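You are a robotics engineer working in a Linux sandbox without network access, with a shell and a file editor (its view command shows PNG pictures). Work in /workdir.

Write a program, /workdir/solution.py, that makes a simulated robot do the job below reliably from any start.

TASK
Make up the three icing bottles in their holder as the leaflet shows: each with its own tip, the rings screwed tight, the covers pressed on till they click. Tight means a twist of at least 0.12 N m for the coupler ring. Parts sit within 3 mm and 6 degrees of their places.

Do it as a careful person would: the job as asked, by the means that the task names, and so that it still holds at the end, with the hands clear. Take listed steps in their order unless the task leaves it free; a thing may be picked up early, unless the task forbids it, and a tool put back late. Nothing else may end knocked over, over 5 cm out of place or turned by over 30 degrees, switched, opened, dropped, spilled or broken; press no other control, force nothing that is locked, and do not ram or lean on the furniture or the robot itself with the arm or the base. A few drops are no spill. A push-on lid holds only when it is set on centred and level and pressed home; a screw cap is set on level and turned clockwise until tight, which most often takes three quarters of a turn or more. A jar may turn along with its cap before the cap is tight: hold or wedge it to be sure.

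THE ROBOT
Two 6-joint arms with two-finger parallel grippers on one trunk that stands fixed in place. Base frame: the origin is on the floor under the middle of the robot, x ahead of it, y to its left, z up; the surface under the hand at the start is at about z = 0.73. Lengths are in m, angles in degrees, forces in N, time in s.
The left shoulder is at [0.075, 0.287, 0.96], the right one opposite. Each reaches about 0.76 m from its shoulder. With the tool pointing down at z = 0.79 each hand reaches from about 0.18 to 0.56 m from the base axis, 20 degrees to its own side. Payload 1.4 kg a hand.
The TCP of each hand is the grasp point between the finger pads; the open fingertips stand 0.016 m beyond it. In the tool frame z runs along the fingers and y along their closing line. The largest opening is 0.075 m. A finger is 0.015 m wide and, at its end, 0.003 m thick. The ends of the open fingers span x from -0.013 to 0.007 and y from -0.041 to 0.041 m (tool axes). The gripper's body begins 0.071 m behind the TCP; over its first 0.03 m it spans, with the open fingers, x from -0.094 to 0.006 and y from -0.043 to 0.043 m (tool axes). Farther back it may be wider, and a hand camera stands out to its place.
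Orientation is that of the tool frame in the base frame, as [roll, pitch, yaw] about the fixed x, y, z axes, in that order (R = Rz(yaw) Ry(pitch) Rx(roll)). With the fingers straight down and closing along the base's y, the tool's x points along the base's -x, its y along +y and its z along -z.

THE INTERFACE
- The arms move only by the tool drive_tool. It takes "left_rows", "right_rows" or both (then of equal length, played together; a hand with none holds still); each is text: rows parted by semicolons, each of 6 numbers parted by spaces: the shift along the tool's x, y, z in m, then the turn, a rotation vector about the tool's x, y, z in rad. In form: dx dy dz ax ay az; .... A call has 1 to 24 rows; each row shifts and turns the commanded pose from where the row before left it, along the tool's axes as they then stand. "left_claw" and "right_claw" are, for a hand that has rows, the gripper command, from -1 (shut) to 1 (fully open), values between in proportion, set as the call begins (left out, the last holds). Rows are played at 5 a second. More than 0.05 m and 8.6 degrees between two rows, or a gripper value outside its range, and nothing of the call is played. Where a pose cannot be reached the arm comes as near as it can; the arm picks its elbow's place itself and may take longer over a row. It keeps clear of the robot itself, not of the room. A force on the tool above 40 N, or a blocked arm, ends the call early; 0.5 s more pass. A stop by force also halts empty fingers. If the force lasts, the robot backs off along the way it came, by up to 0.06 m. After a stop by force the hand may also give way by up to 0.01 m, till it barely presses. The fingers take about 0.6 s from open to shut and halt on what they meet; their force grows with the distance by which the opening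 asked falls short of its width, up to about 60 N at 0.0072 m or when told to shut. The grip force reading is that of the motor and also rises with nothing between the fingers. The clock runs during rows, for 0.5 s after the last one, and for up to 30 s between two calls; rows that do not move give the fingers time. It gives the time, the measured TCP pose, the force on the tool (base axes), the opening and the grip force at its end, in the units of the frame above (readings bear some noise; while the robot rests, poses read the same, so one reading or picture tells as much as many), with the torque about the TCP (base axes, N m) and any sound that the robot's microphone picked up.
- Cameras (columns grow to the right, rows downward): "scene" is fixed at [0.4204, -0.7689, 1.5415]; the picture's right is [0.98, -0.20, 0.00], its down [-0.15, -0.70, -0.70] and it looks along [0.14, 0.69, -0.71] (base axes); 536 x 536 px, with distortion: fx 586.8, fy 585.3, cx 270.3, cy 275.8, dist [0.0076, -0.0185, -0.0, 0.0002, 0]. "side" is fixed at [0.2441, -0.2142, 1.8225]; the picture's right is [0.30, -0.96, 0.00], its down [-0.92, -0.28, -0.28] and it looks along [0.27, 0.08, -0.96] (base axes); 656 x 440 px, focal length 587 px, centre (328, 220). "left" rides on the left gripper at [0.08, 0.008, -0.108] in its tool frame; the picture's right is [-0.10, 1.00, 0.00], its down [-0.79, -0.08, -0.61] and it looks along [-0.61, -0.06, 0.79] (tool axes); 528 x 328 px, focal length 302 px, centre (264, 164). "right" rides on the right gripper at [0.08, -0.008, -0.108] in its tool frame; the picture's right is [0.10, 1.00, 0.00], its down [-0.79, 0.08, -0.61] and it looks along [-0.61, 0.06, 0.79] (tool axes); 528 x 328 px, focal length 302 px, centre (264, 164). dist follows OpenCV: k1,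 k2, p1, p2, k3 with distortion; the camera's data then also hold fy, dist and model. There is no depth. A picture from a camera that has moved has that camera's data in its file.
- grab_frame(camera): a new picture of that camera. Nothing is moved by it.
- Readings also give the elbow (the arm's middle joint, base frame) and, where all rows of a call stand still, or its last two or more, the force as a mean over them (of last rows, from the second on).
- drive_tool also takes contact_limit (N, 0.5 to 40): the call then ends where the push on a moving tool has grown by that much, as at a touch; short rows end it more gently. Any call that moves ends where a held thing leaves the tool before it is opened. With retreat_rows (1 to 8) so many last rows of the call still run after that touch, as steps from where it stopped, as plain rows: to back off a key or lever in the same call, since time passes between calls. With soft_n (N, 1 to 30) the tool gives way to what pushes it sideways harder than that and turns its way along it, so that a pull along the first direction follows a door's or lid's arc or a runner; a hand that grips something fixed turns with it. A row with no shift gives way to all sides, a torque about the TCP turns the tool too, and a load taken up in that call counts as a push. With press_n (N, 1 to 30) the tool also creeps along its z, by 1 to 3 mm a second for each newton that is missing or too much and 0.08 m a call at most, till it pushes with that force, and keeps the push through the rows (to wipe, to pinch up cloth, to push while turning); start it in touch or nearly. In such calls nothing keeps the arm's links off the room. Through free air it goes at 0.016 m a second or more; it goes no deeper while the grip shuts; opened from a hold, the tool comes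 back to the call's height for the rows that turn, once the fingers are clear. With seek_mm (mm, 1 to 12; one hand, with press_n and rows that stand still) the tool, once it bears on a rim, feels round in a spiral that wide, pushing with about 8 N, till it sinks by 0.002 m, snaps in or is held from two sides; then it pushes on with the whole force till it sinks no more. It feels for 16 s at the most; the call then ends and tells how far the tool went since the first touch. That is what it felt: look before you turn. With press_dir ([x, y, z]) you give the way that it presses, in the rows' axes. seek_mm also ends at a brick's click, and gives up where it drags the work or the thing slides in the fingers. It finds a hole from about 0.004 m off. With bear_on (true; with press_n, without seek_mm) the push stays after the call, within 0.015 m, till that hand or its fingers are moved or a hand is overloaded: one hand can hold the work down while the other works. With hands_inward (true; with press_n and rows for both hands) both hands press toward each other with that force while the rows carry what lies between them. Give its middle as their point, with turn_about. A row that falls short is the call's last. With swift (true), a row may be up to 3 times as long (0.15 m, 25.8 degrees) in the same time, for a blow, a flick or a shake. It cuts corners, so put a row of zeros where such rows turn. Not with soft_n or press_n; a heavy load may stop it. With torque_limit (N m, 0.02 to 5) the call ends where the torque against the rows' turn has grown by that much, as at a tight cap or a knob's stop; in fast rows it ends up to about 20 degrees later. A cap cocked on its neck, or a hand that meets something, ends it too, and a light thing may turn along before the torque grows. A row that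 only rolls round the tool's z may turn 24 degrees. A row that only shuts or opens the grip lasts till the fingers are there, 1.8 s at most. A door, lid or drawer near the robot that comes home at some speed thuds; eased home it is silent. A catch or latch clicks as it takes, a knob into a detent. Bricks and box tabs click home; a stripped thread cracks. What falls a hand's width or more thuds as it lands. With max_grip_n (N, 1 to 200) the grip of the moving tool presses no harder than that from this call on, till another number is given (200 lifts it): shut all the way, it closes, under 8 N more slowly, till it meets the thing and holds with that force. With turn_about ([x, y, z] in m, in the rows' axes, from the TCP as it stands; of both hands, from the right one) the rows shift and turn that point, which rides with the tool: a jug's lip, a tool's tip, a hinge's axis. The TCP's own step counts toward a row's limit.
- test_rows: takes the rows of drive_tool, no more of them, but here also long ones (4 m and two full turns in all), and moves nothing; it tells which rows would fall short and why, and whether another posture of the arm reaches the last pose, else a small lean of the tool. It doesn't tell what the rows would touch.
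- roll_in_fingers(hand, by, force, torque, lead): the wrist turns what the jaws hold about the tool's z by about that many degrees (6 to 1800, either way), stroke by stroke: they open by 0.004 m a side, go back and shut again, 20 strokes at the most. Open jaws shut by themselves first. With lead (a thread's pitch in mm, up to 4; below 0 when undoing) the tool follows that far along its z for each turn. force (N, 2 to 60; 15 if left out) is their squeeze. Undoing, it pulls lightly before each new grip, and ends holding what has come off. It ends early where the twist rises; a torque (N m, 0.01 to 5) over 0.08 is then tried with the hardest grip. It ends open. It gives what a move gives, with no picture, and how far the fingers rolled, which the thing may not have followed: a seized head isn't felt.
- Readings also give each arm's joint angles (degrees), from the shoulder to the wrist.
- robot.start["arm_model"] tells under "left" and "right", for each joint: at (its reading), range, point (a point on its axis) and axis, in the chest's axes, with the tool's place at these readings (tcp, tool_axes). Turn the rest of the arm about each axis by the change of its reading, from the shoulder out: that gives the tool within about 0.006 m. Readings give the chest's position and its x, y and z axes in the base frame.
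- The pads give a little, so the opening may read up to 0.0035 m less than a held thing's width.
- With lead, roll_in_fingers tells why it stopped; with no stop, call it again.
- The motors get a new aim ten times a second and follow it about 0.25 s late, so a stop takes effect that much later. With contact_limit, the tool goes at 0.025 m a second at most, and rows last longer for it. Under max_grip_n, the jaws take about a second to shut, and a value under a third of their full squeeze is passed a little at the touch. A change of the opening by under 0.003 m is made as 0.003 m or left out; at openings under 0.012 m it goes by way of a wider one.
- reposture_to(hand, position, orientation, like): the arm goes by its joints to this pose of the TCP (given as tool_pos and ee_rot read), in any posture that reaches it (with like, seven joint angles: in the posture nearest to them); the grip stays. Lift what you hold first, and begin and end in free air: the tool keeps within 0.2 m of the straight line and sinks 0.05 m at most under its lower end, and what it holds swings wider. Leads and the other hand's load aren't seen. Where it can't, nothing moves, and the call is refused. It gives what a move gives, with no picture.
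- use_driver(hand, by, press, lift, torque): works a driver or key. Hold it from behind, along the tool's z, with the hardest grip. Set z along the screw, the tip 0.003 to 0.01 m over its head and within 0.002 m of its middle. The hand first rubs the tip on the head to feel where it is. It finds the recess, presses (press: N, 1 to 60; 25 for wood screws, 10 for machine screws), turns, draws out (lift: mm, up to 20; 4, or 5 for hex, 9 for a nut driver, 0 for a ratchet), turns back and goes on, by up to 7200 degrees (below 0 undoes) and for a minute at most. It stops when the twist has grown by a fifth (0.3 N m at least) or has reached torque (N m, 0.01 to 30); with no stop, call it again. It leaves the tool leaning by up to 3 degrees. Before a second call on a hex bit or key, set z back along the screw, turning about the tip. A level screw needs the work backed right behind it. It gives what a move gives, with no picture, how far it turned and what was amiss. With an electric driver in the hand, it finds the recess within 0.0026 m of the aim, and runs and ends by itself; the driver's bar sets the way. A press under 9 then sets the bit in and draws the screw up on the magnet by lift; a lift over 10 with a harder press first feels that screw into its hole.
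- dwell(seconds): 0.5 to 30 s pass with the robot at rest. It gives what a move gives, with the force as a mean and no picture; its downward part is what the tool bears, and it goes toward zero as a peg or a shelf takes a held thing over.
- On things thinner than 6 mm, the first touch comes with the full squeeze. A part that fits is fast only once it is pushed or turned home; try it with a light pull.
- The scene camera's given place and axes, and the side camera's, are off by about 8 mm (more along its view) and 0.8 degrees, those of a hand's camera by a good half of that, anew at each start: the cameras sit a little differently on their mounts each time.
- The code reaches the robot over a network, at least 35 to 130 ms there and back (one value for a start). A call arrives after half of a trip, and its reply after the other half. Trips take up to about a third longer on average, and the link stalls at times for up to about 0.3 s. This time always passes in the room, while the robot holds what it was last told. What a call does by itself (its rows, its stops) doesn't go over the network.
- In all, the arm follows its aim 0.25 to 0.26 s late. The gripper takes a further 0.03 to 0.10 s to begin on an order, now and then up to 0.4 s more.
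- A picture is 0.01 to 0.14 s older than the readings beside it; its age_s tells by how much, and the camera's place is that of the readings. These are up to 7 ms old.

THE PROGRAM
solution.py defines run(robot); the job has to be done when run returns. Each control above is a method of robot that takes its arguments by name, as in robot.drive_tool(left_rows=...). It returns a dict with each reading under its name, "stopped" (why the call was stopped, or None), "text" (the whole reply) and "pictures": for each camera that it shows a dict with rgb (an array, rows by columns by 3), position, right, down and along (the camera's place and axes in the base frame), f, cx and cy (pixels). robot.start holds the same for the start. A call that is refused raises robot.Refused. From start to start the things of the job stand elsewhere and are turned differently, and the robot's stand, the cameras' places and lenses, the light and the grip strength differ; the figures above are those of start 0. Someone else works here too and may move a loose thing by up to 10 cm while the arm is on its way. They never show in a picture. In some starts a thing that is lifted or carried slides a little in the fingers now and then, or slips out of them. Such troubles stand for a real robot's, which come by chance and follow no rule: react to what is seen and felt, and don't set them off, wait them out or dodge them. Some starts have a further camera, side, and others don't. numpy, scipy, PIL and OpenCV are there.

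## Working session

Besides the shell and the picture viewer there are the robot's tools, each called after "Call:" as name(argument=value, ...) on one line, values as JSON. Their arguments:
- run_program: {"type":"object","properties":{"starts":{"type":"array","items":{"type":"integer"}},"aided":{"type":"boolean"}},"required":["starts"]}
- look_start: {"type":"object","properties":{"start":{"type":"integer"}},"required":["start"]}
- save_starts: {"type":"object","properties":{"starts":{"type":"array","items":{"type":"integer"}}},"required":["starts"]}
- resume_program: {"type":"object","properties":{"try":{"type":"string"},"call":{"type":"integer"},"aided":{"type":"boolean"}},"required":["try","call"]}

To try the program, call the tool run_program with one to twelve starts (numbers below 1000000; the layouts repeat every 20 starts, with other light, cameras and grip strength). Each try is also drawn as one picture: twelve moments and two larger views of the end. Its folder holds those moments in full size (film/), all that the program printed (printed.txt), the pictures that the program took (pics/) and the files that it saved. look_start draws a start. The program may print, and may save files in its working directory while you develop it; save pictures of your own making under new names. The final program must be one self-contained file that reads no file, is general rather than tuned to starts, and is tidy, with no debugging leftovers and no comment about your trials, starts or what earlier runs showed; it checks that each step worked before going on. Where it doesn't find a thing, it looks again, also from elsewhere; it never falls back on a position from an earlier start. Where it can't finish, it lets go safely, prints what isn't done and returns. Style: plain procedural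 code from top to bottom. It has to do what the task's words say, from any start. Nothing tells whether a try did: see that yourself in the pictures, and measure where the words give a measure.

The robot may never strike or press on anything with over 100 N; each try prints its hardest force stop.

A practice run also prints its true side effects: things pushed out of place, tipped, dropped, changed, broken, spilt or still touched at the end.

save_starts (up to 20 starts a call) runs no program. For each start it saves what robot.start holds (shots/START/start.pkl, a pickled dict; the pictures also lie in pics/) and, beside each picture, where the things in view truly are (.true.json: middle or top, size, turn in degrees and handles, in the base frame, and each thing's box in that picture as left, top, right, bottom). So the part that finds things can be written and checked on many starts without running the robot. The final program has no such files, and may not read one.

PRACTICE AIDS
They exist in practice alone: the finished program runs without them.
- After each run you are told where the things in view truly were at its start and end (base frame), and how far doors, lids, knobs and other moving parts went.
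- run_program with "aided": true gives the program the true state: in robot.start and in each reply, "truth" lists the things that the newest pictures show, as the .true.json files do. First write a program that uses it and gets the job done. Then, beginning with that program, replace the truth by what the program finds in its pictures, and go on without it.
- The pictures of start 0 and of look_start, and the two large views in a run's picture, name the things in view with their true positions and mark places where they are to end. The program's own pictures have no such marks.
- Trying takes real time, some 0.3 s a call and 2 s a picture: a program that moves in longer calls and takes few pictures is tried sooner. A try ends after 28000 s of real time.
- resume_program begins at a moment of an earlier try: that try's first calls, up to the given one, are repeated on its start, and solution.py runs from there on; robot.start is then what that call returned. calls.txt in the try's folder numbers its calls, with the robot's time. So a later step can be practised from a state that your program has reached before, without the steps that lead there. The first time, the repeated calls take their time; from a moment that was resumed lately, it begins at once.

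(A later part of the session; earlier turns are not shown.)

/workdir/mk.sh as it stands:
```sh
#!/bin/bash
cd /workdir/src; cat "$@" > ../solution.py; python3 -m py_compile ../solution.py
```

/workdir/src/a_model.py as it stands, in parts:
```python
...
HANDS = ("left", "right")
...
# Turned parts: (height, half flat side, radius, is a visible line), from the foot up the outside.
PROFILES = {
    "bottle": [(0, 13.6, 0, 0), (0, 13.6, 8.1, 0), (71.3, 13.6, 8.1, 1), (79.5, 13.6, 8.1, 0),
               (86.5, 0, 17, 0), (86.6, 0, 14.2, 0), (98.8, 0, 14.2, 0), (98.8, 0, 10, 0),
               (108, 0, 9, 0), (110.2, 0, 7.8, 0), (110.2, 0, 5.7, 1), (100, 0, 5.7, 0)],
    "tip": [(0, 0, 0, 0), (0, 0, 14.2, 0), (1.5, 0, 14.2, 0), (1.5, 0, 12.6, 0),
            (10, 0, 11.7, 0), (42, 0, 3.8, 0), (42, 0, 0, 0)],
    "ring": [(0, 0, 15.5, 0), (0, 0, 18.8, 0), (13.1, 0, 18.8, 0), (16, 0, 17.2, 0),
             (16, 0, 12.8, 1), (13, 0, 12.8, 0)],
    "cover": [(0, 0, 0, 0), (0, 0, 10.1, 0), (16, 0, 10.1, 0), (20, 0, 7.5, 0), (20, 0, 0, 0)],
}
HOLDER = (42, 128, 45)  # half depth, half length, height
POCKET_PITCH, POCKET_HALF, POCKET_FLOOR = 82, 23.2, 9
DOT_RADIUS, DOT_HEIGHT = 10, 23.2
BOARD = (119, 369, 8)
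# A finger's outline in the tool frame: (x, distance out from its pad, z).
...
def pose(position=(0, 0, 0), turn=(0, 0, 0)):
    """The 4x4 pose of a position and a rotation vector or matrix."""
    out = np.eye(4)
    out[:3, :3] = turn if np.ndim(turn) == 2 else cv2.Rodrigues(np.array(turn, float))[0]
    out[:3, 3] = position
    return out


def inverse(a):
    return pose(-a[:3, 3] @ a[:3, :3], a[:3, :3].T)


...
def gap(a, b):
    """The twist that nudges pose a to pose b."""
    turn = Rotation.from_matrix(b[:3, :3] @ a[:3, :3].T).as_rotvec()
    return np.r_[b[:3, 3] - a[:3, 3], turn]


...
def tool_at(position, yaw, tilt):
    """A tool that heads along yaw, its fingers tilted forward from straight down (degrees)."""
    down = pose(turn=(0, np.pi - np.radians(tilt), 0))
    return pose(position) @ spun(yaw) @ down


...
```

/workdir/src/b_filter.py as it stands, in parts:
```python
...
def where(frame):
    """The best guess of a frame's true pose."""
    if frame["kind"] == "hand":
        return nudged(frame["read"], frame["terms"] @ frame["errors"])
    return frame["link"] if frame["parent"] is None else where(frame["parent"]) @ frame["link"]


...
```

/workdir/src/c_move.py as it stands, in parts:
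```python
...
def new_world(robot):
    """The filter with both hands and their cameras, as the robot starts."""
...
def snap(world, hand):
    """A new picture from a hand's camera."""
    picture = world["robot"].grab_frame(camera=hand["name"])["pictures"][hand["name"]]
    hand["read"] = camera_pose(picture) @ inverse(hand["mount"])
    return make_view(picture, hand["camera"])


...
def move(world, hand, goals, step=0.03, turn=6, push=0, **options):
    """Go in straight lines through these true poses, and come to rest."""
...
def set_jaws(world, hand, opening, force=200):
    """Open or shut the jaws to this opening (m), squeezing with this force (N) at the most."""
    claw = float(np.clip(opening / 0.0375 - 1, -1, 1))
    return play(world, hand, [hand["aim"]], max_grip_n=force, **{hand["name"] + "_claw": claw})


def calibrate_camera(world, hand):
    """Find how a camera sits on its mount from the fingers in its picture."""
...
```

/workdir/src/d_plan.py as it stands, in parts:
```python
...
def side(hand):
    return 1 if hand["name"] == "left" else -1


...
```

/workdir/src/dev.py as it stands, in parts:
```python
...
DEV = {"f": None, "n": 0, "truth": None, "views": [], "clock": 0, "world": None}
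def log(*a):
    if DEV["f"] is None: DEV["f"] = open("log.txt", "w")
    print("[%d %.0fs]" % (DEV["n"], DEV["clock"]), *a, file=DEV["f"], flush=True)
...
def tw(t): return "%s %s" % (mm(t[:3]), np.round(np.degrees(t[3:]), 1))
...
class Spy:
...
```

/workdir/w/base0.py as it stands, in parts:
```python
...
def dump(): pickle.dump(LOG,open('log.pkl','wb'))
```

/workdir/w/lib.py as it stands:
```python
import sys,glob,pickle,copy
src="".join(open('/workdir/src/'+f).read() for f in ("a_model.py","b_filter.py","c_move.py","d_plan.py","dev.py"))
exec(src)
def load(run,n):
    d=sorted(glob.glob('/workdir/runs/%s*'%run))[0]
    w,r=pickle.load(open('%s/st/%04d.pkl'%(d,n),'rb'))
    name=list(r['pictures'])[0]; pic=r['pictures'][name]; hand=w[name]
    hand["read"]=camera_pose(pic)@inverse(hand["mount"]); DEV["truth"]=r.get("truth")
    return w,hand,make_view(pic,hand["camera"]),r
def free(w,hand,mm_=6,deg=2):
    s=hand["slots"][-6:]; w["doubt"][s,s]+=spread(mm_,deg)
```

View /workdir/w/m.png

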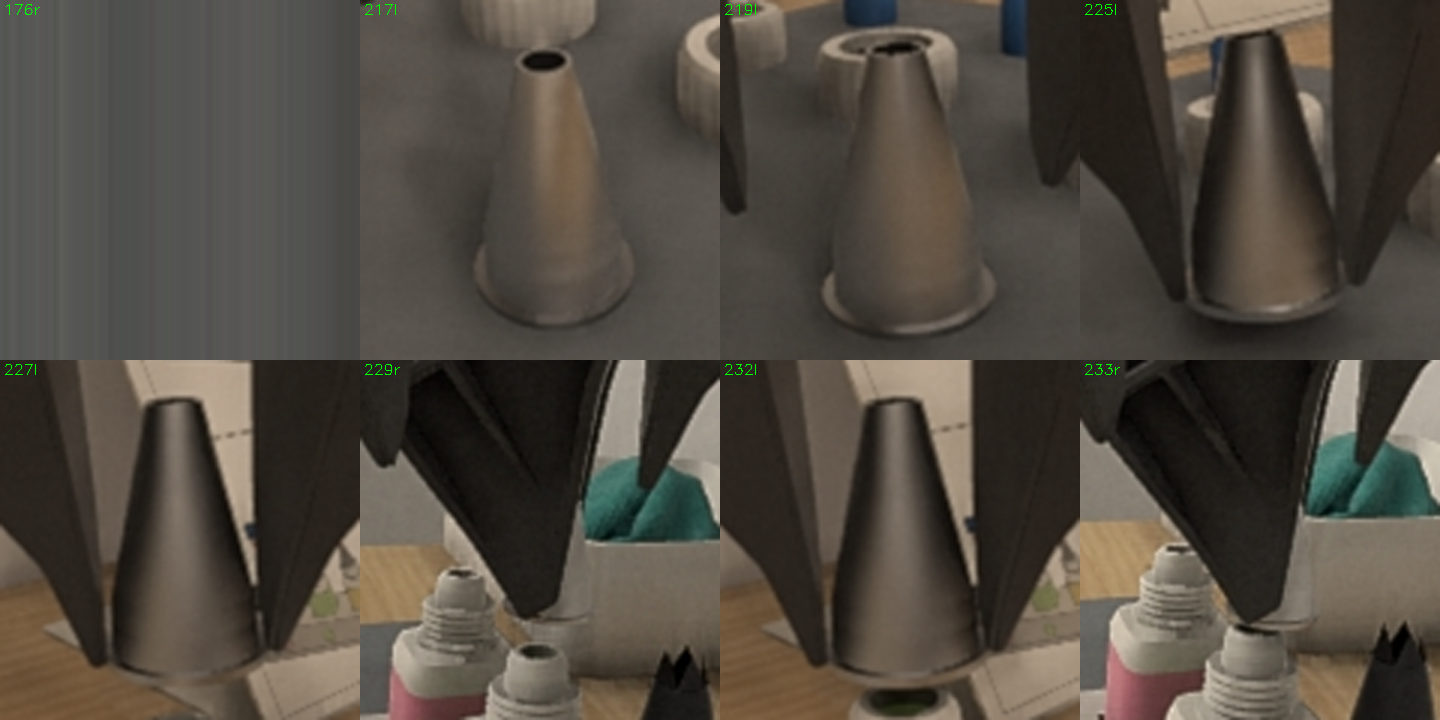

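```bash
cd /workdir; cat w/ba.py; for r in 011 012 013 014 015 017; do ls runs/${r}_start0/st | wc -l; done
```

```text
exec(open('/workdir/w/lib.py').read())
np.set_printoptions(precision=2)
HALF={"holder": .023, "bottle": .0555, "tip": .021, "ring": .008, "cover": .01, "board": .004}
WORD={"holder": "holder", "bottle": "icing bottle", "tip": "piping", "ring": "ring", "cover": "cover", "board": "board"}
names=[]
for k,P in PROFILES.items():
    for i in range(len(P)): names+=[(k,i,'z'),(k,i,'r')]
names+=[("bottle",0,'flat')]+[("holder",0,x) for x in ("hx","hy","hz","px","py","pitch","dotz","dotr")]+[("board",0,x) for x in ("hx","hy","hz")]+[("cam",0,"f")]
IX={n:i for i,n in enumerate(names)}
def fields(kind,p):
    D=np.zeros((len(p),3,len(names))); x,y,z=p.T; n=np.arange(len(p))
    if kind in PROFILES:
        P=np.array(PROFILES[kind],float); best=np.full(len(p),1e9); seg=np.zeros(len(p),int); fr=np.zeros(len(p)); dirs=np.zeros((len(p),2)); fl=np.zeros(len(p))
        for i in range(len(P)-1):
            for f in np.linspace(0,1,41):
                h,flat,r=(P[i]*(1-f)+P[i+1]*f)[:3]; q=np.sign(p[:,:2])*np.maximum(np.abs(p[:,:2])-flat,0); d=np.hypot(norm(q)-r,z-h); m=d<best
                best[m]=d[m]; seg[m]=i; fr[m]=f; dirs[m]=q[m]/(norm(q[m])[:,None]+1e-9); fl[m]=flat/max(P[0,1],1e-9)
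        for j,wt in ((seg,1-fr),(seg+1,fr)):
            iz=np.array([IX[kind,a,'z'] for a in j]); D[n,2,iz]+=wt; D[n,0,iz+1]+=wt*dirs[:,0]; D[n,1,iz+1]+=wt*dirs[:,1]
        if kind=="bottle": D[:,:2,IX[kind,0,'flat']]=np.sign(p[:,:2])*fl[:,None]
    elif kind=="board":
        D[:,0,IX[kind,0,'hx']]=x/BOARD[0]; D[:,1,IX[kind,0,'hy']]=y/BOARD[1]; D[:,2,IX[kind,0,'hz']]=z/BOARD[2]-1
    else:
        dot=x<-HOLDER[0]-.1; pock=(np.abs(x)<30)&(np.abs(y)<115); out=~dot&~pock; k=np.rint(y/POCKET_PITCH); I=lambda s:IX[kind,0,s]
        D[:,0,I('hx')]=x/HOLDER[0]*~pock; D[:,1,I('hy')]=y/HOLDER[1]*out; D[:,2,I('hz')]=z/HOLDER[2]*~dot
        D[:,0,I('px')]=x/POCKET_HALF*pock; D[:,1,I('py')]=(y-k*POCKET_PITCH)/POCKET_HALF*pock; D[:,1,I('pitch')]=k*~out
        D[:,2,I('dotz')]=dot; D[:,1,I('dotr')]=dot*(y-k*POCKET_PITCH)/DOT_RADIUS; D[:,2,I('dotr')]=dot*(z-DOT_HEIGHT)/DOT_RADIUS
    return D
def one(w,h,v,r):
    free(w,h,4,1.5); things=[]; exact={}
    for t in known_things(w):
        c=carry(where(t),UP*HALF[t["kind"]]); T=[q for q in r.get("truth") or [] if WORD[t["kind"]] in q["name"]]
        if not T: continue
        q=min(T,key=lambda q:norm(np.array(q["centre"])-c))
        if norm(np.array(q["centre"])-c)>0.008 or q["tilt"]>8: continue
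        if t["parent"] is not None or abs(c[2]-HALF[t["kind"]]-.738)>.003 and t["kind"]!="board": loosen(w,t,spread(2,1))
        things.append(t); exact[t["name"]]=q
    s=match(w,v,things); s=match(w,v,things); eye=where(v["camera"])
    things=[t for t in things if s.get(t["name"],(0,))[0]>0.5]
    N=len(names); M=N+6+6*len(things); A=np.zeros((M,M)); b=np.zeros(M); A[N:N+6,N:N+6]+=np.diag(1/spread(20,5))
    for k,t in enumerate(things):
        at=where(t); loc,runs=visible_outline(w,v,t); P=carry(at,loc); px,nm=pixels_and_normals(v,eye,P,runs@at[:3,:3].T)
        off,clear=nearest_edges(v,px,nm,1.5); L=carry(inverse(eye),P); pull=nm*v["focal"]/L[:,2:]; pull=np.c_[pull,-(pull*L[:,:2]).sum(1)/L[:,2]]@eye[:3,:3].T
        J=np.zeros((len(P),M)); J[:,:N]=np.einsum('ni,nij->nj',pull@at[:3,:3],fields(t["kind"],loc*1000))/1000; J[:,IX["cam",0,"f"]]=((px-v["centre"])*nm).sum(1)/100
        c=carry(at,UP*HALF[t["kind"]]); J[:,N:N+6]=-np.c_[pull,np.cross(P-eye[:3,3],pull)]; o=N+6+6*k; J[:,o:o+6]=np.c_[pull,np.cross(P-c,pull)]
        W=clear/(1+off**2)**2/1.0; A+=(J.T*W)@J; b+=(J.T*W)@off
        q=exact[t["name"]]; rest=q["tilt"]==0 and t["parent"] is None; ground=rest and q["foot_top_z"][0]<.7385
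        d=np.r_[np.array(q["centre"])-c,np.cross(at[:3,2],UP) if rest else np.zeros(3)]
        if ground: d[2]=q["foot_top_z"][0]+HALF[t["kind"]]-c[2]
        iv=1/spread((.3,.3,.03 if ground else .4),(.05,.05,.3) if ground else .4 if rest else 2); A[o:o+6,o:o+6]+=np.diag(iv); b[o:o+6]+=iv*d
    K=np.linalg.solve(A[N:,N:],np.c_[A[N:,:N],b[N:]]); return A[:N,:N]-A[:N,N:]@K[:,:N], b[:N]-A[:N,N:]@K[:,N]
if __name__=="__main__":
    A=0;b=0
    for run in sys.argv[1:]:
        for f in sorted(glob.glob('/workdir/runs/%s*/st/*.pkl'%run)):
            a_,b_=one(*load(run,int(f[-8:-4]))); A=A+a_; b=b+b_
    P=np.eye(len(names))/1.0**2
    def tie(a,c,s=.01): e=np.zeros(len(names)); e[IX[a]]=1; e[IX[c]]=-1; P[:]+=np.outer(e,e)/s**2
    tie(("bottle",1,'r'),("bottle",2,'r')); tie(("bottle",2,'r'),("bottle",3,'r'))
    for k in PROFILES:
        P[IX[k,1,'z'],IX[k,1,'z']]+=1e4; P[IX[k,0,'z'],IX[k,0,'z']]+=1e4
    P[IX["cam",0,"f"],IX["cam",0,"f"]]+=float(os.environ.get("FIX",1e4))
    C=np.linalg.inv(A+P); x=C@b; sd=np.sqrt(np.diag(C))
    for k,Pr in PROFILES.items():
        print(k," ".join("(%.1f%+.1f~%.1f, %.1f%+.2f~%.2f)"%(row[0],x[IX[k,i,'z']],sd[IX[k,i,'z']],row[2],x[IX[k,i,'r']],sd[IX[k,i,'r']]) for i,row in enumerate(Pr)))
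    print(" ".join("%s.%s %+.2f~%.2f"%(n[0],n[2],x[i],sd[i]) for i,n in enumerate(names) if n[2] not in 'zr'))
37
14
42
21
48
15
```

```bash
cd /workdir; python3 - <<'E'
s=open('src/a_model.py').read()
s=s.replace('''(10, 0, 11.7, 0), (42, 0, 3.8, 0), (42, 0, 0, 0)],''','''(10, 0, 11.7, 0), (20, 0, 9.2, 0), (30, 0, 6.8, 0), (42, 0, 3.8, 0), (42, 0, 3.2, 1), (40, 0, 3.2, 0)],''')
open('src/a_model.py','w').write(s)
s=open('w/ba.py').read()
s=s.replace('''        if not T: continue
''','''        if not T or (t["kind"]=="tip" and os.environ.get("TIP","") not in t["name"]): continue
''').replace('''        things.append(t);''','''        t["link"]=inverse(where(t["parent"]) if t["parent"] else np.eye(4))@pose(np.array(q["centre"])-c)@where(t) if t["kind"]!="board" else t["link"]
        things.append(t);''').replace('[0]>0.5]','[0]>0.4]')
open('w/ba.py','w').write(s)
E
(TIP=silver python3 w/ba.py 012 013 | grep ^tip > w/o1.txt; TIP=gold python3 w/ba.py 013 | grep ^tip >> w/o1.txt) & TIP=black python3 w/ba.py 013 014 017; wait; cat w/o1.txt
```

```text
bottle (0.0+0.0~0.0, 0.0+0.00~1.00) (0.0+0.0~0.0, 8.1+0.28~0.09) (71.3+0.6~0.1, 8.1+0.28~0.09) (79.5+0.4~0.1, 8.1+0.26~0.09) (86.5+0.5~0.2, 17.0-0.01~0.22) (86.6+0.0~0.6, 14.2+0.14~0.05) (98.8+0.3~0.1, 14.2+0.10~0.03) (98.8+0.5~0.6, 10.0+0.06~0.09) (108.0+0.8~0.2, 9.0+0.03~0.06) (110.2+0.5~0.1, 7.8-0.04~0.12) (110.2+0.6~0.1, 5.7+0.03~0.03) (100.0+0.0~1.0, 5.7-0.14~0.94)
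tip (0.0+0.0~0.0, 0.0+0.00~1.00) (0.0-0.0~0.0, 14.2-0.16~0.08) (1.5-0.0~0.2, 14.2-0.24~0.10) (1.5+0.4~0.8, 12.6-0.02~0.14) (10.0+0.4~0.5, 11.7-0.12~0.11) (20.0-0.1~1.0, 9.2+0.02~0.24) (30.0+0.1~1.0, 6.8+0.10~0.24) (42.0-0.1~0.2, 3.8+0.00~0.07) (42.0+0.0~0.1, 3.2-0.04~0.10) (40.0+0.0~1.0, 3.2-0.03~0.75)
ring (0.0+0.0~0.0, 15.5+0.00~1.00) (0.0-0.0~0.0, 18.8-0.12~0.03) (13.1+0.2~0.1, 18.8+0.01~0.03) (16.0+0.3~0.1, 17.2-0.10~0.06) (16.0+0.3~0.0, 12.8-0.04~0.02) (13.0+0.0~1.0, 12.8-0.29~0.16)
cover (0.0+0.0~0.0, 0.0+0.00~1.00) (0.0-0.0~0.0, 10.1-0.05~0.04) (16.0+0.4~0.2, 10.1-0.24~0.05) (20.0-0.3~0.1, 7.5+0.34~0.14) (20.0+0.0~1.0, 0.0+0.00~1.00)
bottle.flat -0.15~0.07 holder.hx +0.02~0.03 holder.hy -0.09~0.06 holder.hz +0.05~0.04 holder.px +0.20~0.03 holder.py +0.13~0.03 holder.pitch +0.03~0.05 holder.dotz +0.03~0.07 holder.dotr -0.03~0.04 board.hx -0.31~0.07 board.hy -0.80~0.15 board.hz +0.60~0.34 cam.f -0.00~0.01
tip (0.0+0.0~0.0, 0.0+0.00~1.00) (0.0-0.0~0.0, 14.2+0.04~0.13) (1.5+0.1~0.5, 14.2-0.06~0.21) (1.5-0.1~0.9, 12.6-0.21~0.20) (10.0-0.0~0.8, 11.7+0.03~0.17) (20.0+0.1~1.0, 9.2+0.13~0.25) (30.0+0.1~1.0, 6.8+0.18~0.25) (42.0-0.4~0.2, 3.8+0.13~0.11) (42.0-0.2~0.1, 3.2+0.01~0.12) (40.0-0.0~1.0, 3.2+0.12~0.81)
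tip (0.0+0.0~0.0, 0.0+0.00~1.00) (0.0-0.0~0.0, 14.2+0.04~0.10) (1.5+0.0~0.3, 14.2-0.15~0.16) (1.5+0.4~0.8, 12.6-0.24~0.17) (10.0+0.1~0.7, 11.7-0.07~0.16) (20.0+0.0~1.0, 9.2+0.11~0.24) (30.0+0.1~1.0, 6.8+0.22~0.24) (42.0-0.5~0.3, 3.8+0.24~0.13) (42.0-0.1~0.2, 3.2-0.07~0.14) (40.0+0.0~1.0, 3.2+0.09~0.84)
```

```bash
cd /workdir; python3 - <<'E'
s=open('src/a_model.py').read()
a=s.index('PROFILES = {'); b=s.index('HOLDER = ')
s=s[:a]+'''PROFILES = {
    "bottle": [(0, 13.5, 0, 0), (0, 13.5, 8.3, 0), (71.7, 13.5, 8.3, 1), (79.8, 13.5, 8.3, 0),
               (86.8, 0, 17, 0), (86.9, 0, 14.3, 0), (99, 0, 14.3, 0), (99, 0, 10, 0),
               (108.5, 0, 9, 0), (110.5, 0, 7.8, 0), (110.5, 0, 5.7, 1), (100, 0, 5.7, 0)],
    "tip": [(0, 0, 0, 0), (0, 0, 14.2, 0), (1.5, 0, 14.1, 0), (1.6, 0, 12.4, 0), (10, 0, 11.7, 0),
            (41.7, 0, 4, 0), (41.7, 0, 3.2, 1), (40, 0, 3.2, 0)],
    "ring": [(0, 0, 15.5, 0), (0, 0, 18.7, 0), (13.2, 0, 18.8, 0), (16.2, 0, 17.1, 0),
             (16.2, 0, 12.8, 1), (13, 0, 12.8, 0)],
    "cover": [(0, 0, 0, 0), (0, 0, 10.1, 0), (16.3, 0, 9.9, 0), (19.8, 0, 7.8, 0), (19.8, 0, 0, 0)],
}
'''+s[b:]
s=s.replace('82, 23.2, 9','82, 23.3, 9').replace('BOARD = (119, 369, 8)','BOARD = (118.8, 368.5, 8)')
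open('src/a_model.py','w').write(s)
E
cat > src/run7.py <<'E'
def run(robot):
    robot = Spy(robot); world = new_world(robot); out = []
    for name in HANDS:
        h = world[name]; s = side(h)
        move(world, h, [tool_at((.27, .3 * s, .97), 0, 0), tool_at((.25, .3 * s, .87), 0, -10)])
        for w in (.03, .075):
            set_jaws(world, h, w); log("mount", calibrate_camera(world, h), tw(gap(h["mount"], h["camera"]["link"])), h["width"])
        move(world, h, [tool_at((.3, .33 * s, .95), 0, 20)])
    os.makedirs("st", exist_ok=True)
    import copy
    for name in HANDS:
        h = world[name]; s = side(h)
        for p, yaw in (((.33, .1, .97), -10), ((.36, .28, .93), 0), ((.38, .16, .9), 0)):
            move(world, h, [tool_at((p[0], p[1] * s, p[2]), yaw * s, 20)])
            pre = copy.deepcopy({k: v for k, v in world.items() if k != "robot"}); snap(world, h)
            pickle.dump((pre, DEV["reply"]), open("st/%04d.pkl" % DEV["n"], "wb"))
        move(world, h, [tool_at((.3, .33 * s, .95), 0, 20)])
E
./mk.sh a_model.py b_filter.py c_move.py d_plan.py dev.py run7.py
```

```text
(no output)
```

Call:
run_program(starts=[2,6,7,9,11,12,17,18], aided=true)

```text
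start 2: the program ran to its end; ended at 38 s after 26 calls; force stops 0; side effects: none; picture: runs/018_start2/film.png
truly, at the start (base frame, m): marble bottle holder middle [0.532, 0.035, 0.761], turned -90.0 degrees; pink icing bottle middle [0.582, 0.335, 0.793], turned -84.0 degrees; gold piping tip middle [0.597, -0.15, 0.759], turned -90.0 degrees; green icing bottle middle [0.542, 0.235, 0.793], turned -99.0 degrees; silver piping tip middle [0.447, -0.15, 0.759], turned -90.0 degrees; yellow icing bottle middle [0.472, 0.335, 0.793], turned -76.0 degrees; black piping tip middle [0.522, -0.15, 0.759], turned -90.0 degrees; coupler ring middle [0.447, -0.22, 0.746], turned 180.0 degrees; tip cover middle [0.447, -0.285, 0.748], turned 180.0 degrees; coupler ring middle [0.522, -0.22, 0.746], turned 180.0 degrees; tip cover middle [0.522, -0.285, 0.748], turned 180.0 degrees; coupler ring middle [0.597, -0.22, 0.746], turned 180.0 degrees; tip cover middle [0.597, -0.285, 0.748], turned 180.0 degrees; bottle board middle [0.522, 0.035, 0.734], turned -90.0 degrees
truly, at the end (base frame, m): marble bottle holder middle [0.532, 0.035, 0.761], turned -90.0 degrees; pink icing bottle middle [0.582, 0.335, 0.793], turned -84.0 degrees; gold piping tip middle [0.597, -0.15, 0.759], turned -90.0 degrees; green icing bottle middle [0.542, 0.235, 0.793], turned -99.0 degrees; silver piping tip middle [0.447, -0.15, 0.759], turned -90.0 degrees; yellow icing bottle middle [0.472, 0.335, 0.793], turned -76.0 degrees; black piping tip middle [0.522, -0.15, 0.759], turned -90.0 degrees; coupler ring middle [0.447, -0.22, 0.746], turned 180.0 degrees; tip cover middle [0.447, -0.285, 0.748], turned 180.0 degrees; coupler ring middle [0.522, -0.22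, 0.746], turned 180.0 degrees; tip cover middle [0.522, -0.285, 0.748], turned 180.0 degrees; coupler ring middle [0.597, -0.22, 0.746], turned 180.0 degrees; tip cover middle [0.597, -0.285, 0.748], turned 180.0 degrees; bottle board middle [0.522, 0.035, 0.734], turned -90.0 degrees

start 6: the program ran to its end; ended at 37 s after 26 calls; force stops 0; side effects: none; picture: runs/018_start6/film.png
truly, at the start (base frame, m): marble bottle holder middle [0.532, 0.035, 0.761], turned -90.0 degrees; pink icing bottle middle [0.582, 0.335, 0.793], turned -84.0 degrees; gold piping tip middle [0.597, -0.15, 0.759], turned -90.0 degrees; green icing bottle middle [0.542, 0.235, 0.793], turned -99.0 degrees; silver piping tip middle [0.447, -0.15, 0.759], turned -90.0 degrees; yellow icing bottle middle [0.472, 0.335, 0.793], turned -76.0 degrees; black piping tip middle [0.522, -0.15, 0.759], turned -90.0 degrees; coupler ring middle [0.447, -0.22, 0.746], turned 180.0 degrees; tip cover middle [0.447, -0.285, 0.748], turned 180.0 degrees; coupler ring middle [0.522, -0.22, 0.746], turned 180.0 degrees; tip cover middle [0.522, -0.285, 0.748], turned 180.0 degrees; coupler ring middle [0.597, -0.22, 0.746], turned 180.0 degrees; tip cover middle [0.597, -0.285, 0.748], turned 180.0 degrees
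truly, at the end (base frame, m): marble bottle holder middle [0.532, 0.035, 0.761], turned -90.0 degrees; pink icing bottle middle [0.582, 0.335, 0.793], turned -84.0 degrees; gold piping tip middle [0.597, -0.15, 0.759], turned -90.0 degrees; green icing bottle middle [0.542, 0.235, 0.793], turned -99.0 degrees; silver piping tip middle [0.447, -0.15, 0.759], turned -90.0 degrees; yellow icing bottle middle [0.472, 0.335, 0.793], turned -76.0 degrees; black piping tip middle [0.522, -0.15, 0.759], turned -90.0 degrees; coupler ring middle [0.447, -0.22, 0.746], turned 180.0 degrees; tip cover middle [0.447, -0.285, 0.748], turned 180.0 degrees; coupler ring middle [0.522, -0.22, 0.746], turned 180.0 degrees; tip cover middle [0.522, -0.285, 0.748], turned 180.0 degrees; coupler ring middle [0.597, -0.22, 0.746], turned 180.0 degrees; tip cover middle [0.597, -0.285, 0.748], turned 180.0 degrees; bottle board middle [0.522, 0.035, 0.734], turned -90.0 degrees

start 7: the program ran to its end; ended at 37 s after 26 calls; force stops 0; side effects: none; picture: runs/018_start7/film.png
truly, at the start (base frame, m): marble bottle holder middle [0.532, 0.035, 0.761], turned -90.0 degrees; pink icing bottle middle [0.582, 0.335, 0.793], turned -84.0 degrees; gold piping tip middle [0.597, -0.15, 0.759], turned -90.0 degrees; green icing bottle middle [0.542, 0.235, 0.793], turned -99.0 degrees; silver piping tip middle [0.447, -0.15, 0.759], turned -90.0 degrees; yellow icing bottle middle [0.472, 0.335, 0.793], turned -76.0 degrees; black piping tip middle [0.522, -0.15, 0.759], turned -90.0 degrees; coupler ring middle [0.447, -0.22, 0.746], turned 180.0 degrees; tip cover middle [0.447, -0.285, 0.748], turned 180.0 degrees; coupler ring middle [0.522, -0.22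, 0.746], turned 180.0 degrees; tip cover middle [0.522, -0.285, 0.748], turned 180.0 degrees; coupler ring middle [0.597, -0.22, 0.746], turned 180.0 degrees; tip cover middle [0.597, -0.285, 0.748], turned 180.0 degrees; bottle board middle [0.522, 0.035, 0.734], turned -90.0 degrees
truly, at the end (base frame, m): marble bottle holder middle [0.532, 0.035, 0.761], turned -90.0 degrees; pink icing bottle middle [0.582, 0.335, 0.793], turned -84.0 degrees; gold piping tip middle [0.597, -0.15, 0.759], turned -90.0 degrees; green icing bottle middle [0.542, 0.235, 0.793], turned -99.0 degrees; silver piping tip middle [0.447, -0.15, 0.759], turned -90.0 degrees; yellow icing bottle middle [0.472, 0.335, 0.793], turned -76.0 degrees; black piping tip middle [0.522, -0.15, 0.759], turned -90.0 degrees; coupler ring middle [0.447, -0.22, 0.746], turned 180.0 degrees; tip cover middle [0.447, -0.285, 0.748], turned 180.0 degrees; coupler ring middle [0.522, -0.22, 0.746], turned 180.0 degrees; tip cover middle [0.522, -0.285, 0.748], turned 180.0 degrees; coupler ring middle [0.597, -0.22, 0.746], turned 180.0 degrees; tip cover middle [0.597, -0.285, 0.748], turned 180.0 degrees; bottle board middle [0.522, 0.035, 0.734], turned -90.0 degrees

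start 9: the program ran to its end; ended at 39 s after 26 calls; force stops 0; side effects: none; picture: runs/018_start9/film.png
truly, at the start (base frame, m): marble bottle holder middle [0.532, 0.035, 0.761], turned -90.0 degrees; pink icing bottle middle [0.582, 0.335, 0.793], turned -84.0 degrees; gold piping tip middle [0.597, -0.15, 0.759], turned -90.0 degrees; green icing bottle middle [0.542, 0.235, 0.793], turned -99.0 degrees; silver piping tip middle [0.447, -0.15, 0.759], turned -90.0 degrees; yellow icing bottle middle [0.472, 0.335, 0.793], turned -76.0 degrees; black piping tip middle [0.522, -0.15, 0.759], turned -90.0 degrees; coupler ring middle [0.447, -0.22, 0.746], turned 180.0 degrees; tip cover middle [0.447, -0.285, 0.748], turned 180.0 degrees; coupler ring middle [0.522, -0.22, 0.746], turned 180.0 degrees; tip cover middle [0.522, -0.285, 0.748], turned 180.0 degrees; coupler ring middle [0.597, -0.22, 0.746], turned 180.0 degrees; tip cover middle [0.597, -0.285, 0.748], turned 180.0 degrees; bottle board middle [0.522, 0.035, 0.734], turned -90.0 degrees
truly, at the end (base frame, m): marble bottle holder middle [0.532, 0.035, 0.761], turned -90.0 degrees; pink icing bottle middle [0.582, 0.335, 0.793], turned -84.0 degrees; gold piping tip middle [0.597, -0.15, 0.759], turned -90.0 degrees; green icing bottle middle [0.542, 0.235, 0.793], turned -99.0 degrees; silver piping tip middle [0.447, -0.15, 0.759], turned -90.0 degrees; yellow icing bottle middle [0.472, 0.335, 0.793], turned -76.0 degrees; black piping tip middle [0.522, -0.15, 0.759], turned -90.0 degrees; coupler ring middle [0.447, -0.22, 0.746], turned 180.0 degrees; tip cover middle [0.447, -0.285, 0.748], turned 180.0 degrees; coupler ring middle [0.522, -0.22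, 0.746], turned 180.0 degrees; tip cover middle [0.522, -0.285, 0.748], turned 180.0 degrees; coupler ring middle [0.597, -0.22, 0.746], turned 180.0 degrees; tip cover middle [0.597, -0.285, 0.748], turned 180.0 degrees; bottle board middle [0.522, 0.035, 0.734], turned -90.0 degrees

start 11: the program ran to its end; ended at 37 s after 26 calls; force stops 0; side effects: none; picture: runs/018_start11/film.png
truly, at the start (base frame, m): marble bottle holder middle [0.532, 0.035, 0.761], turned -90.0 degrees; pink icing bottle middle [0.582, 0.335, 0.793], turned -84.0 degrees; gold piping tip middle [0.597, -0.15, 0.759], turned -90.0 degrees; green icing bottle middle [0.542, 0.235, 0.793], turned -99.0 degrees; silver piping tip middle [0.447, -0.15, 0.759], turned -90.0 degrees; yellow icing bottle middle [0.472, 0.335, 0.793], turned -76.0 degrees; black piping tip middle [0.522, -0.15, 0.759], turned -90.0 degrees; coupler ring middle [0.447, -0.22, 0.746], turned 180.0 degrees; tip cover middle [0.447, -0.285, 0.748], turned 180.0 degrees; coupler ring middle [0.522, -0.22, 0.746], turned 180.0 degrees; tip cover middle [0.522, -0.285, 0.748], turned 180.0 degrees; coupler ring middle [0.597, -0.22, 0.746], turned 180.0 degrees; tip cover middle [0.597, -0.285, 0.748], turned 180.0 degrees; bottle board middle [0.522, 0.035, 0.734], turned -90.0 degrees
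truly, at the end (base frame, m): marble bottle holder middle [0.532, 0.035, 0.761], turned -90.0 degrees; pink icing bottle middle [0.582, 0.335, 0.793], turned -84.0 degrees; gold piping tip middle [0.597, -0.15, 0.759], turned -90.0 degrees; green icing bottle middle [0.542, 0.235, 0.793], turned -99.0 degrees; silver piping tip middle [0.447, -0.15, 0.759], turned -90.0 degrees; yellow icing bottle middle [0.472, 0.335, 0.793], turned -76.0 degrees; black piping tip middle [0.522, -0.15, 0.759], turned -90.0 degrees; coupler ring middle [0.447, -0.22, 0.746], turned 180.0 degrees; tip cover middle [0.447, -0.285, 0.748], turned 180.0 degrees; coupler ring middle [0.522, -0.22, 0.746], turned 180.0 degrees; tip cover middle [0.522, -0.285, 0.748], turned 180.0 degrees; coupler ring middle [0.597, -0.22, 0.746], turned 180.0 degrees; tip cover middle [0.597, -0.285, 0.748], turned 180.0 degrees; bottle board middle [0.522, 0.035, 0.734], turned -90.0 degrees

start 12: the program ran to its end; ended at 38 s after 26 calls; force stops 0; side effects: none; picture: runs/018_start12/film.png
truly, at the start (base frame, m): marble bottle holder middle [0.532, 0.035, 0.761], turned -90.0 degrees; pink icing bottle middle [0.582, 0.335, 0.793], turned -84.0 degrees; gold piping tip middle [0.597, -0.15, 0.759], turned -90.0 degrees; green icing bottle middle [0.542, 0.235, 0.793], turned -99.0 degrees; silver piping tip middle [0.447, -0.15, 0.759], turned -90.0 degrees; yellow icing bottle middle [0.472, 0.335, 0.793], turned -76.0 degrees; black piping tip middle [0.522, -0.15, 0.759], turned -90.0 degrees; coupler ring middle [0.447, -0.22, 0.746], turned 180.0 degrees; tip cover middle [0.447, -0.285, 0.748], turned 180.0 degrees; coupler ring middle [0.522,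 -0.22, 0.746], turned 180.0 degrees; tip cover middle [0.522, -0.285, 0.748], turned 180.0 degrees; coupler ring middle [0.597, -0.22, 0.746], turned 180.0 degrees; tip cover middle [0.597, -0.285, 0.748], turned 180.0 degrees; bottle board middle [0.522, 0.035, 0.734], turned -90.0 degrees
truly, at the end (base frame, m): marble bottle holder middle [0.532, 0.035, 0.761], turned -90.0 degrees; pink icing bottle middle [0.582, 0.335, 0.793], turned -84.0 degrees; gold piping tip middle [0.597, -0.15, 0.759], turned -90.0 degrees; green icing bottle middle [0.542, 0.235, 0.793], turned -99.0 degrees; silver piping tip middle [0.447, -0.15, 0.759], turned -90.0 degrees; yellow icing bottle middle [0.472, 0.335, 0.793], turned -76.0 degrees; black piping tip middle [0.522, -0.15, 0.759], turned -90.0 degrees; coupler ring middle [0.447, -0.22, 0.746], turned 180.0 degrees; tip cover middle [0.447, -0.285, 0.748], turned 180.0 degrees; coupler ring middle [0.522, -0.22, 0.746], turned 180.0 degrees; tip cover middle [0.522, -0.285, 0.748], turned 180.0 degrees; coupler ring middle [0.597, -0.22, 0.746], turned 180.0 degrees; tip cover middle [0.597, -0.285, 0.748], turned 180.0 degrees; bottle board middle [0.522, 0.035, 0.734], turned -90.0 degrees

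start 17: the program ran to its end; ended at 37 s after 26 calls; force stops 0; side effects: none; picture: runs/018_start17/film.png
truly, at the start (base frame, m): marble bottle holder middle [0.532, 0.035, 0.761], turned -90.0 degrees; pink icing bottle middle [0.582, 0.335, 0.793], turned -84.0 degrees; gold piping tip middle [0.597, -0.15, 0.759], turned -90.0 degrees; green icing bottle middle [0.542, 0.235, 0.793], turned -99.0 degrees; silver piping tip middle [0.447, -0.15, 0.759], turned -90.0 degrees; yellow icing bottle middle [0.472, 0.335, 0.793], turned -76.0 degrees; black piping tip middle [0.522, -0.15, 0.759], turned -90.0 degrees; coupler ring middle [0.447, -0.22, 0.746], turned 180.0 degrees; tip cover middle [0.447, -0.285, 0.748], turned 180.0 degrees; coupler ring middle [0.522, -0.22, 0.746], turned 180.0 degrees; tip cover middle [0.522, -0.285, 0.748], turned 180.0 degrees; coupler ring middle [0.597, -0.22, 0.746], turned 180.0 degrees; tip cover middle [0.597, -0.285, 0.748], turned 180.0 degrees; bottle board middle [0.522, 0.035, 0.734], turned -90.0 degrees
truly, at the end (base frame, m): marble bottle holder middle [0.532, 0.035, 0.761], turned -90.0 degrees; pink icing bottle middle [0.582, 0.335, 0.793], turned -84.0 degrees; gold piping tip middle [0.597, -0.15, 0.759], turned -90.0 degrees; green icing bottle middle [0.542, 0.235, 0.793], turned -99.0 degrees; silver piping tip middle [0.447, -0.15, 0.759], turned -90.0 degrees; yellow icing bottle middle [0.472, 0.335, 0.793], turned -76.0 degrees; black piping tip middle [0.522, -0.15, 0.759], turned -90.0 degrees; coupler ring middle [0.447, -0.22, 0.746], turned 180.0 degrees; tip cover middle [0.447, -0.285, 0.748], turned 180.0 degrees; coupler ring middle [0.522, -0.22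, 0.746], turned 180.0 degrees; tip cover middle [0.522, -0.285, 0.748], turned 180.0 degrees; coupler ring middle [0.597, -0.22, 0.746], turned 180.0 degrees; tip cover middle [0.597, -0.285, 0.748], turned 180.0 degrees; bottle board middle [0.522, 0.035, 0.734], turned -90.0 degrees

start 18: the program ran to its end; ended at 37 s after 26 calls; force stops 0; side effects: none; picture: runs/018_start18/film.png
truly, at the start (base frame, m): marble bottle holder middle [0.532, 0.035, 0.761], turned -90.0 degrees; pink icing bottle middle [0.582, 0.335, 0.793], turned -84.0 degrees; gold piping tip middle [0.597, -0.15, 0.759], turned -90.0 degrees; green icing bottle middle [0.542, 0.235, 0.793], turned -99.0 degrees; silver piping tip middle [0.447, -0.15, 0.759], turned -90.0 degrees; yellow icing bottle middle [0.472, 0.335, 0.793], turned -76.0 degrees; black piping tip middle [0.522, -0.15, 0.759], turned -90.0 degrees; coupler ring middle [0.447, -0.22, 0.746], turned 180.0 degrees; tip cover middle [0.447, -0.285, 0.748], turned 180.0 degrees; coupler ring middle [0.522, -0.22, 0.746], turned 180.0 degrees; tip cover middle [0.522, -0.285, 0.748], turned 180.0 degrees; coupler ring middle [0.597, -0.22, 0.746], turned 180.0 degrees; tip cover middle [0.597, -0.285, 0.748], turned 180.0 degrees
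truly, at the end (base frame, m): marble bottle holder middle [0.532, 0.035, 0.761], turned -90.0 degrees; pink icing bottle middle [0.582, 0.335, 0.793], turned -84.0 degrees; gold piping tip middle [0.597, -0.15, 0.759], turned -90.0 degrees; green icing bottle middle [0.542, 0.235, 0.793], turned -99.0 degrees; silver piping tip middle [0.447, -0.15, 0.759], turned -90.0 degrees; yellow icing bottle middle [0.472, 0.335, 0.793], turned -76.0 degrees; black piping tip middle [0.522, -0.15, 0.759], turned -90.0 degrees; coupler ring middle [0.447, -0.22, 0.746], turned 180.0 degrees; tip cover middle [0.447, -0.285, 0.748], turned 180.0 degrees; coupler ring middle [0.522, -0.22, 0.746], turned 180.0 degrees; tip cover middle [0.522, -0.285, 0.748], turned 180.0 degrees; coupler ring middle [0.597, -0.22, 0.746], turned 180.0 degrees; tip cover middle [0.597, -0.285, 0.748], turned 180.0 degrees; bottle board middle [0.522, 0.035, 0.734], turned -90.0 degrees
```

```bash
cd /workdir; python3 - <<'E'
import cv2,glob,pickle,numpy as np
rows=[]
for s in (2,6,7,9,11,17):
    ims=[]
    fs=sorted(glob.glob('runs/018_start%d/st/*.pkl'%s))
    for f in (fs[0],fs[1],fs[4],fs[5]):
        w,r=pickle.load(open(f,'rb')); im=list(r['pictures'].values())[0]['rgb'][::-1,::-1,::-1]
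        ims.append(cv2.resize(np.ascontiguousarray(im),(376,234),interpolation=cv2.INTER_AREA))
    rows.append(np.hstack(ims))
cv2.imwrite('w/m.png',np.vstack(rows))
E
for s in 2 6 7 9 11 12 17 18; do cut -d' ' -f4- runs/018_start$s/log.txt | cut -c1-42 | sed 's/^\(0....\)[0-9]*/\1/' | tr '\n' '|'; echo; done; ls runs/018_start2/st
```

```text
0.788 [-2.8 -3.7  4. ] [ 0.3 |0.722 [-3.5 -3.4  5.8] [0.3 0|0.813 [-6.9  1.8  6.8] [0.2 0|0.690 [-7.5  1.6  8.7] [ 0.3 |
0.816 [-0.5 -3.2 -2.1] [ 0.4 |0.751 [-1.1 -3.1 -0.7] [0.4 0|0.791 [-8.  -2.5  6.5] [0. 0.|0.844 [-7.5 -2.3  5.8] [ 0.  |
0.809 [-5.2 -4.9  2.1] [-0.1 |0.851 [-4.6 -5.   1.1] [-0.1 |0.825 [-7.6 -3.8  9.7] [-0.1 |0.851 [-7.2 -3.6  9.3] [-0.1 |
0.835 [ 0.8 -0.4  0.3] [-0.  |0.856 [ 1.2  0.4 -0.2] [ 0.  |0.841 [-1.2 -2.1  0.2] [ 0.1 |0.871 [-0.7 -1.6 -0.3] [ 0.1 |
0.801 [ 1.4 -3.2  1.3] [-0.1 |0.841 [ 1.8 -3.   0.6] [-0.1 |0.805 [ 0.5 -1.1  2.2] [ 0.3 |0.746 [-0.2 -1.1  3.9] [ 0.3 |
0.822 [-2.5  0.  -4.3] [-0.4 |0.763 [-3.3  0.1 -2.4] [-0.4 |0.809 [ 5.6 -3.8 -8.6] [0.1 0|0.755 [ 4.7 -3.6 -6.6] [0.1 0|
0.805 [-6.6 -1.5 -0.8] [ 0.2 |0.733 [-7.3 -1.4  1. ] [ 0.3 |0.818 [ 4.7  0.9 -0.9] [ 0.2 |0.758 [4.  0.5 0.7] [ 0.2  0.|
0.757 [-7.8 -1.1  9.8] [-0.3 -|0.819 [-7.5 -0.9  9.6] [-0.3 |0.813 [-3.3 -5.8 -1.1] [-0.2 |0.752 [-3.7 -5.5  0.4] [-0.2 |
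0014.pkl
0016.pkl
0018.pkl
0021.pkl
0023.pkl
0025.pkl
```

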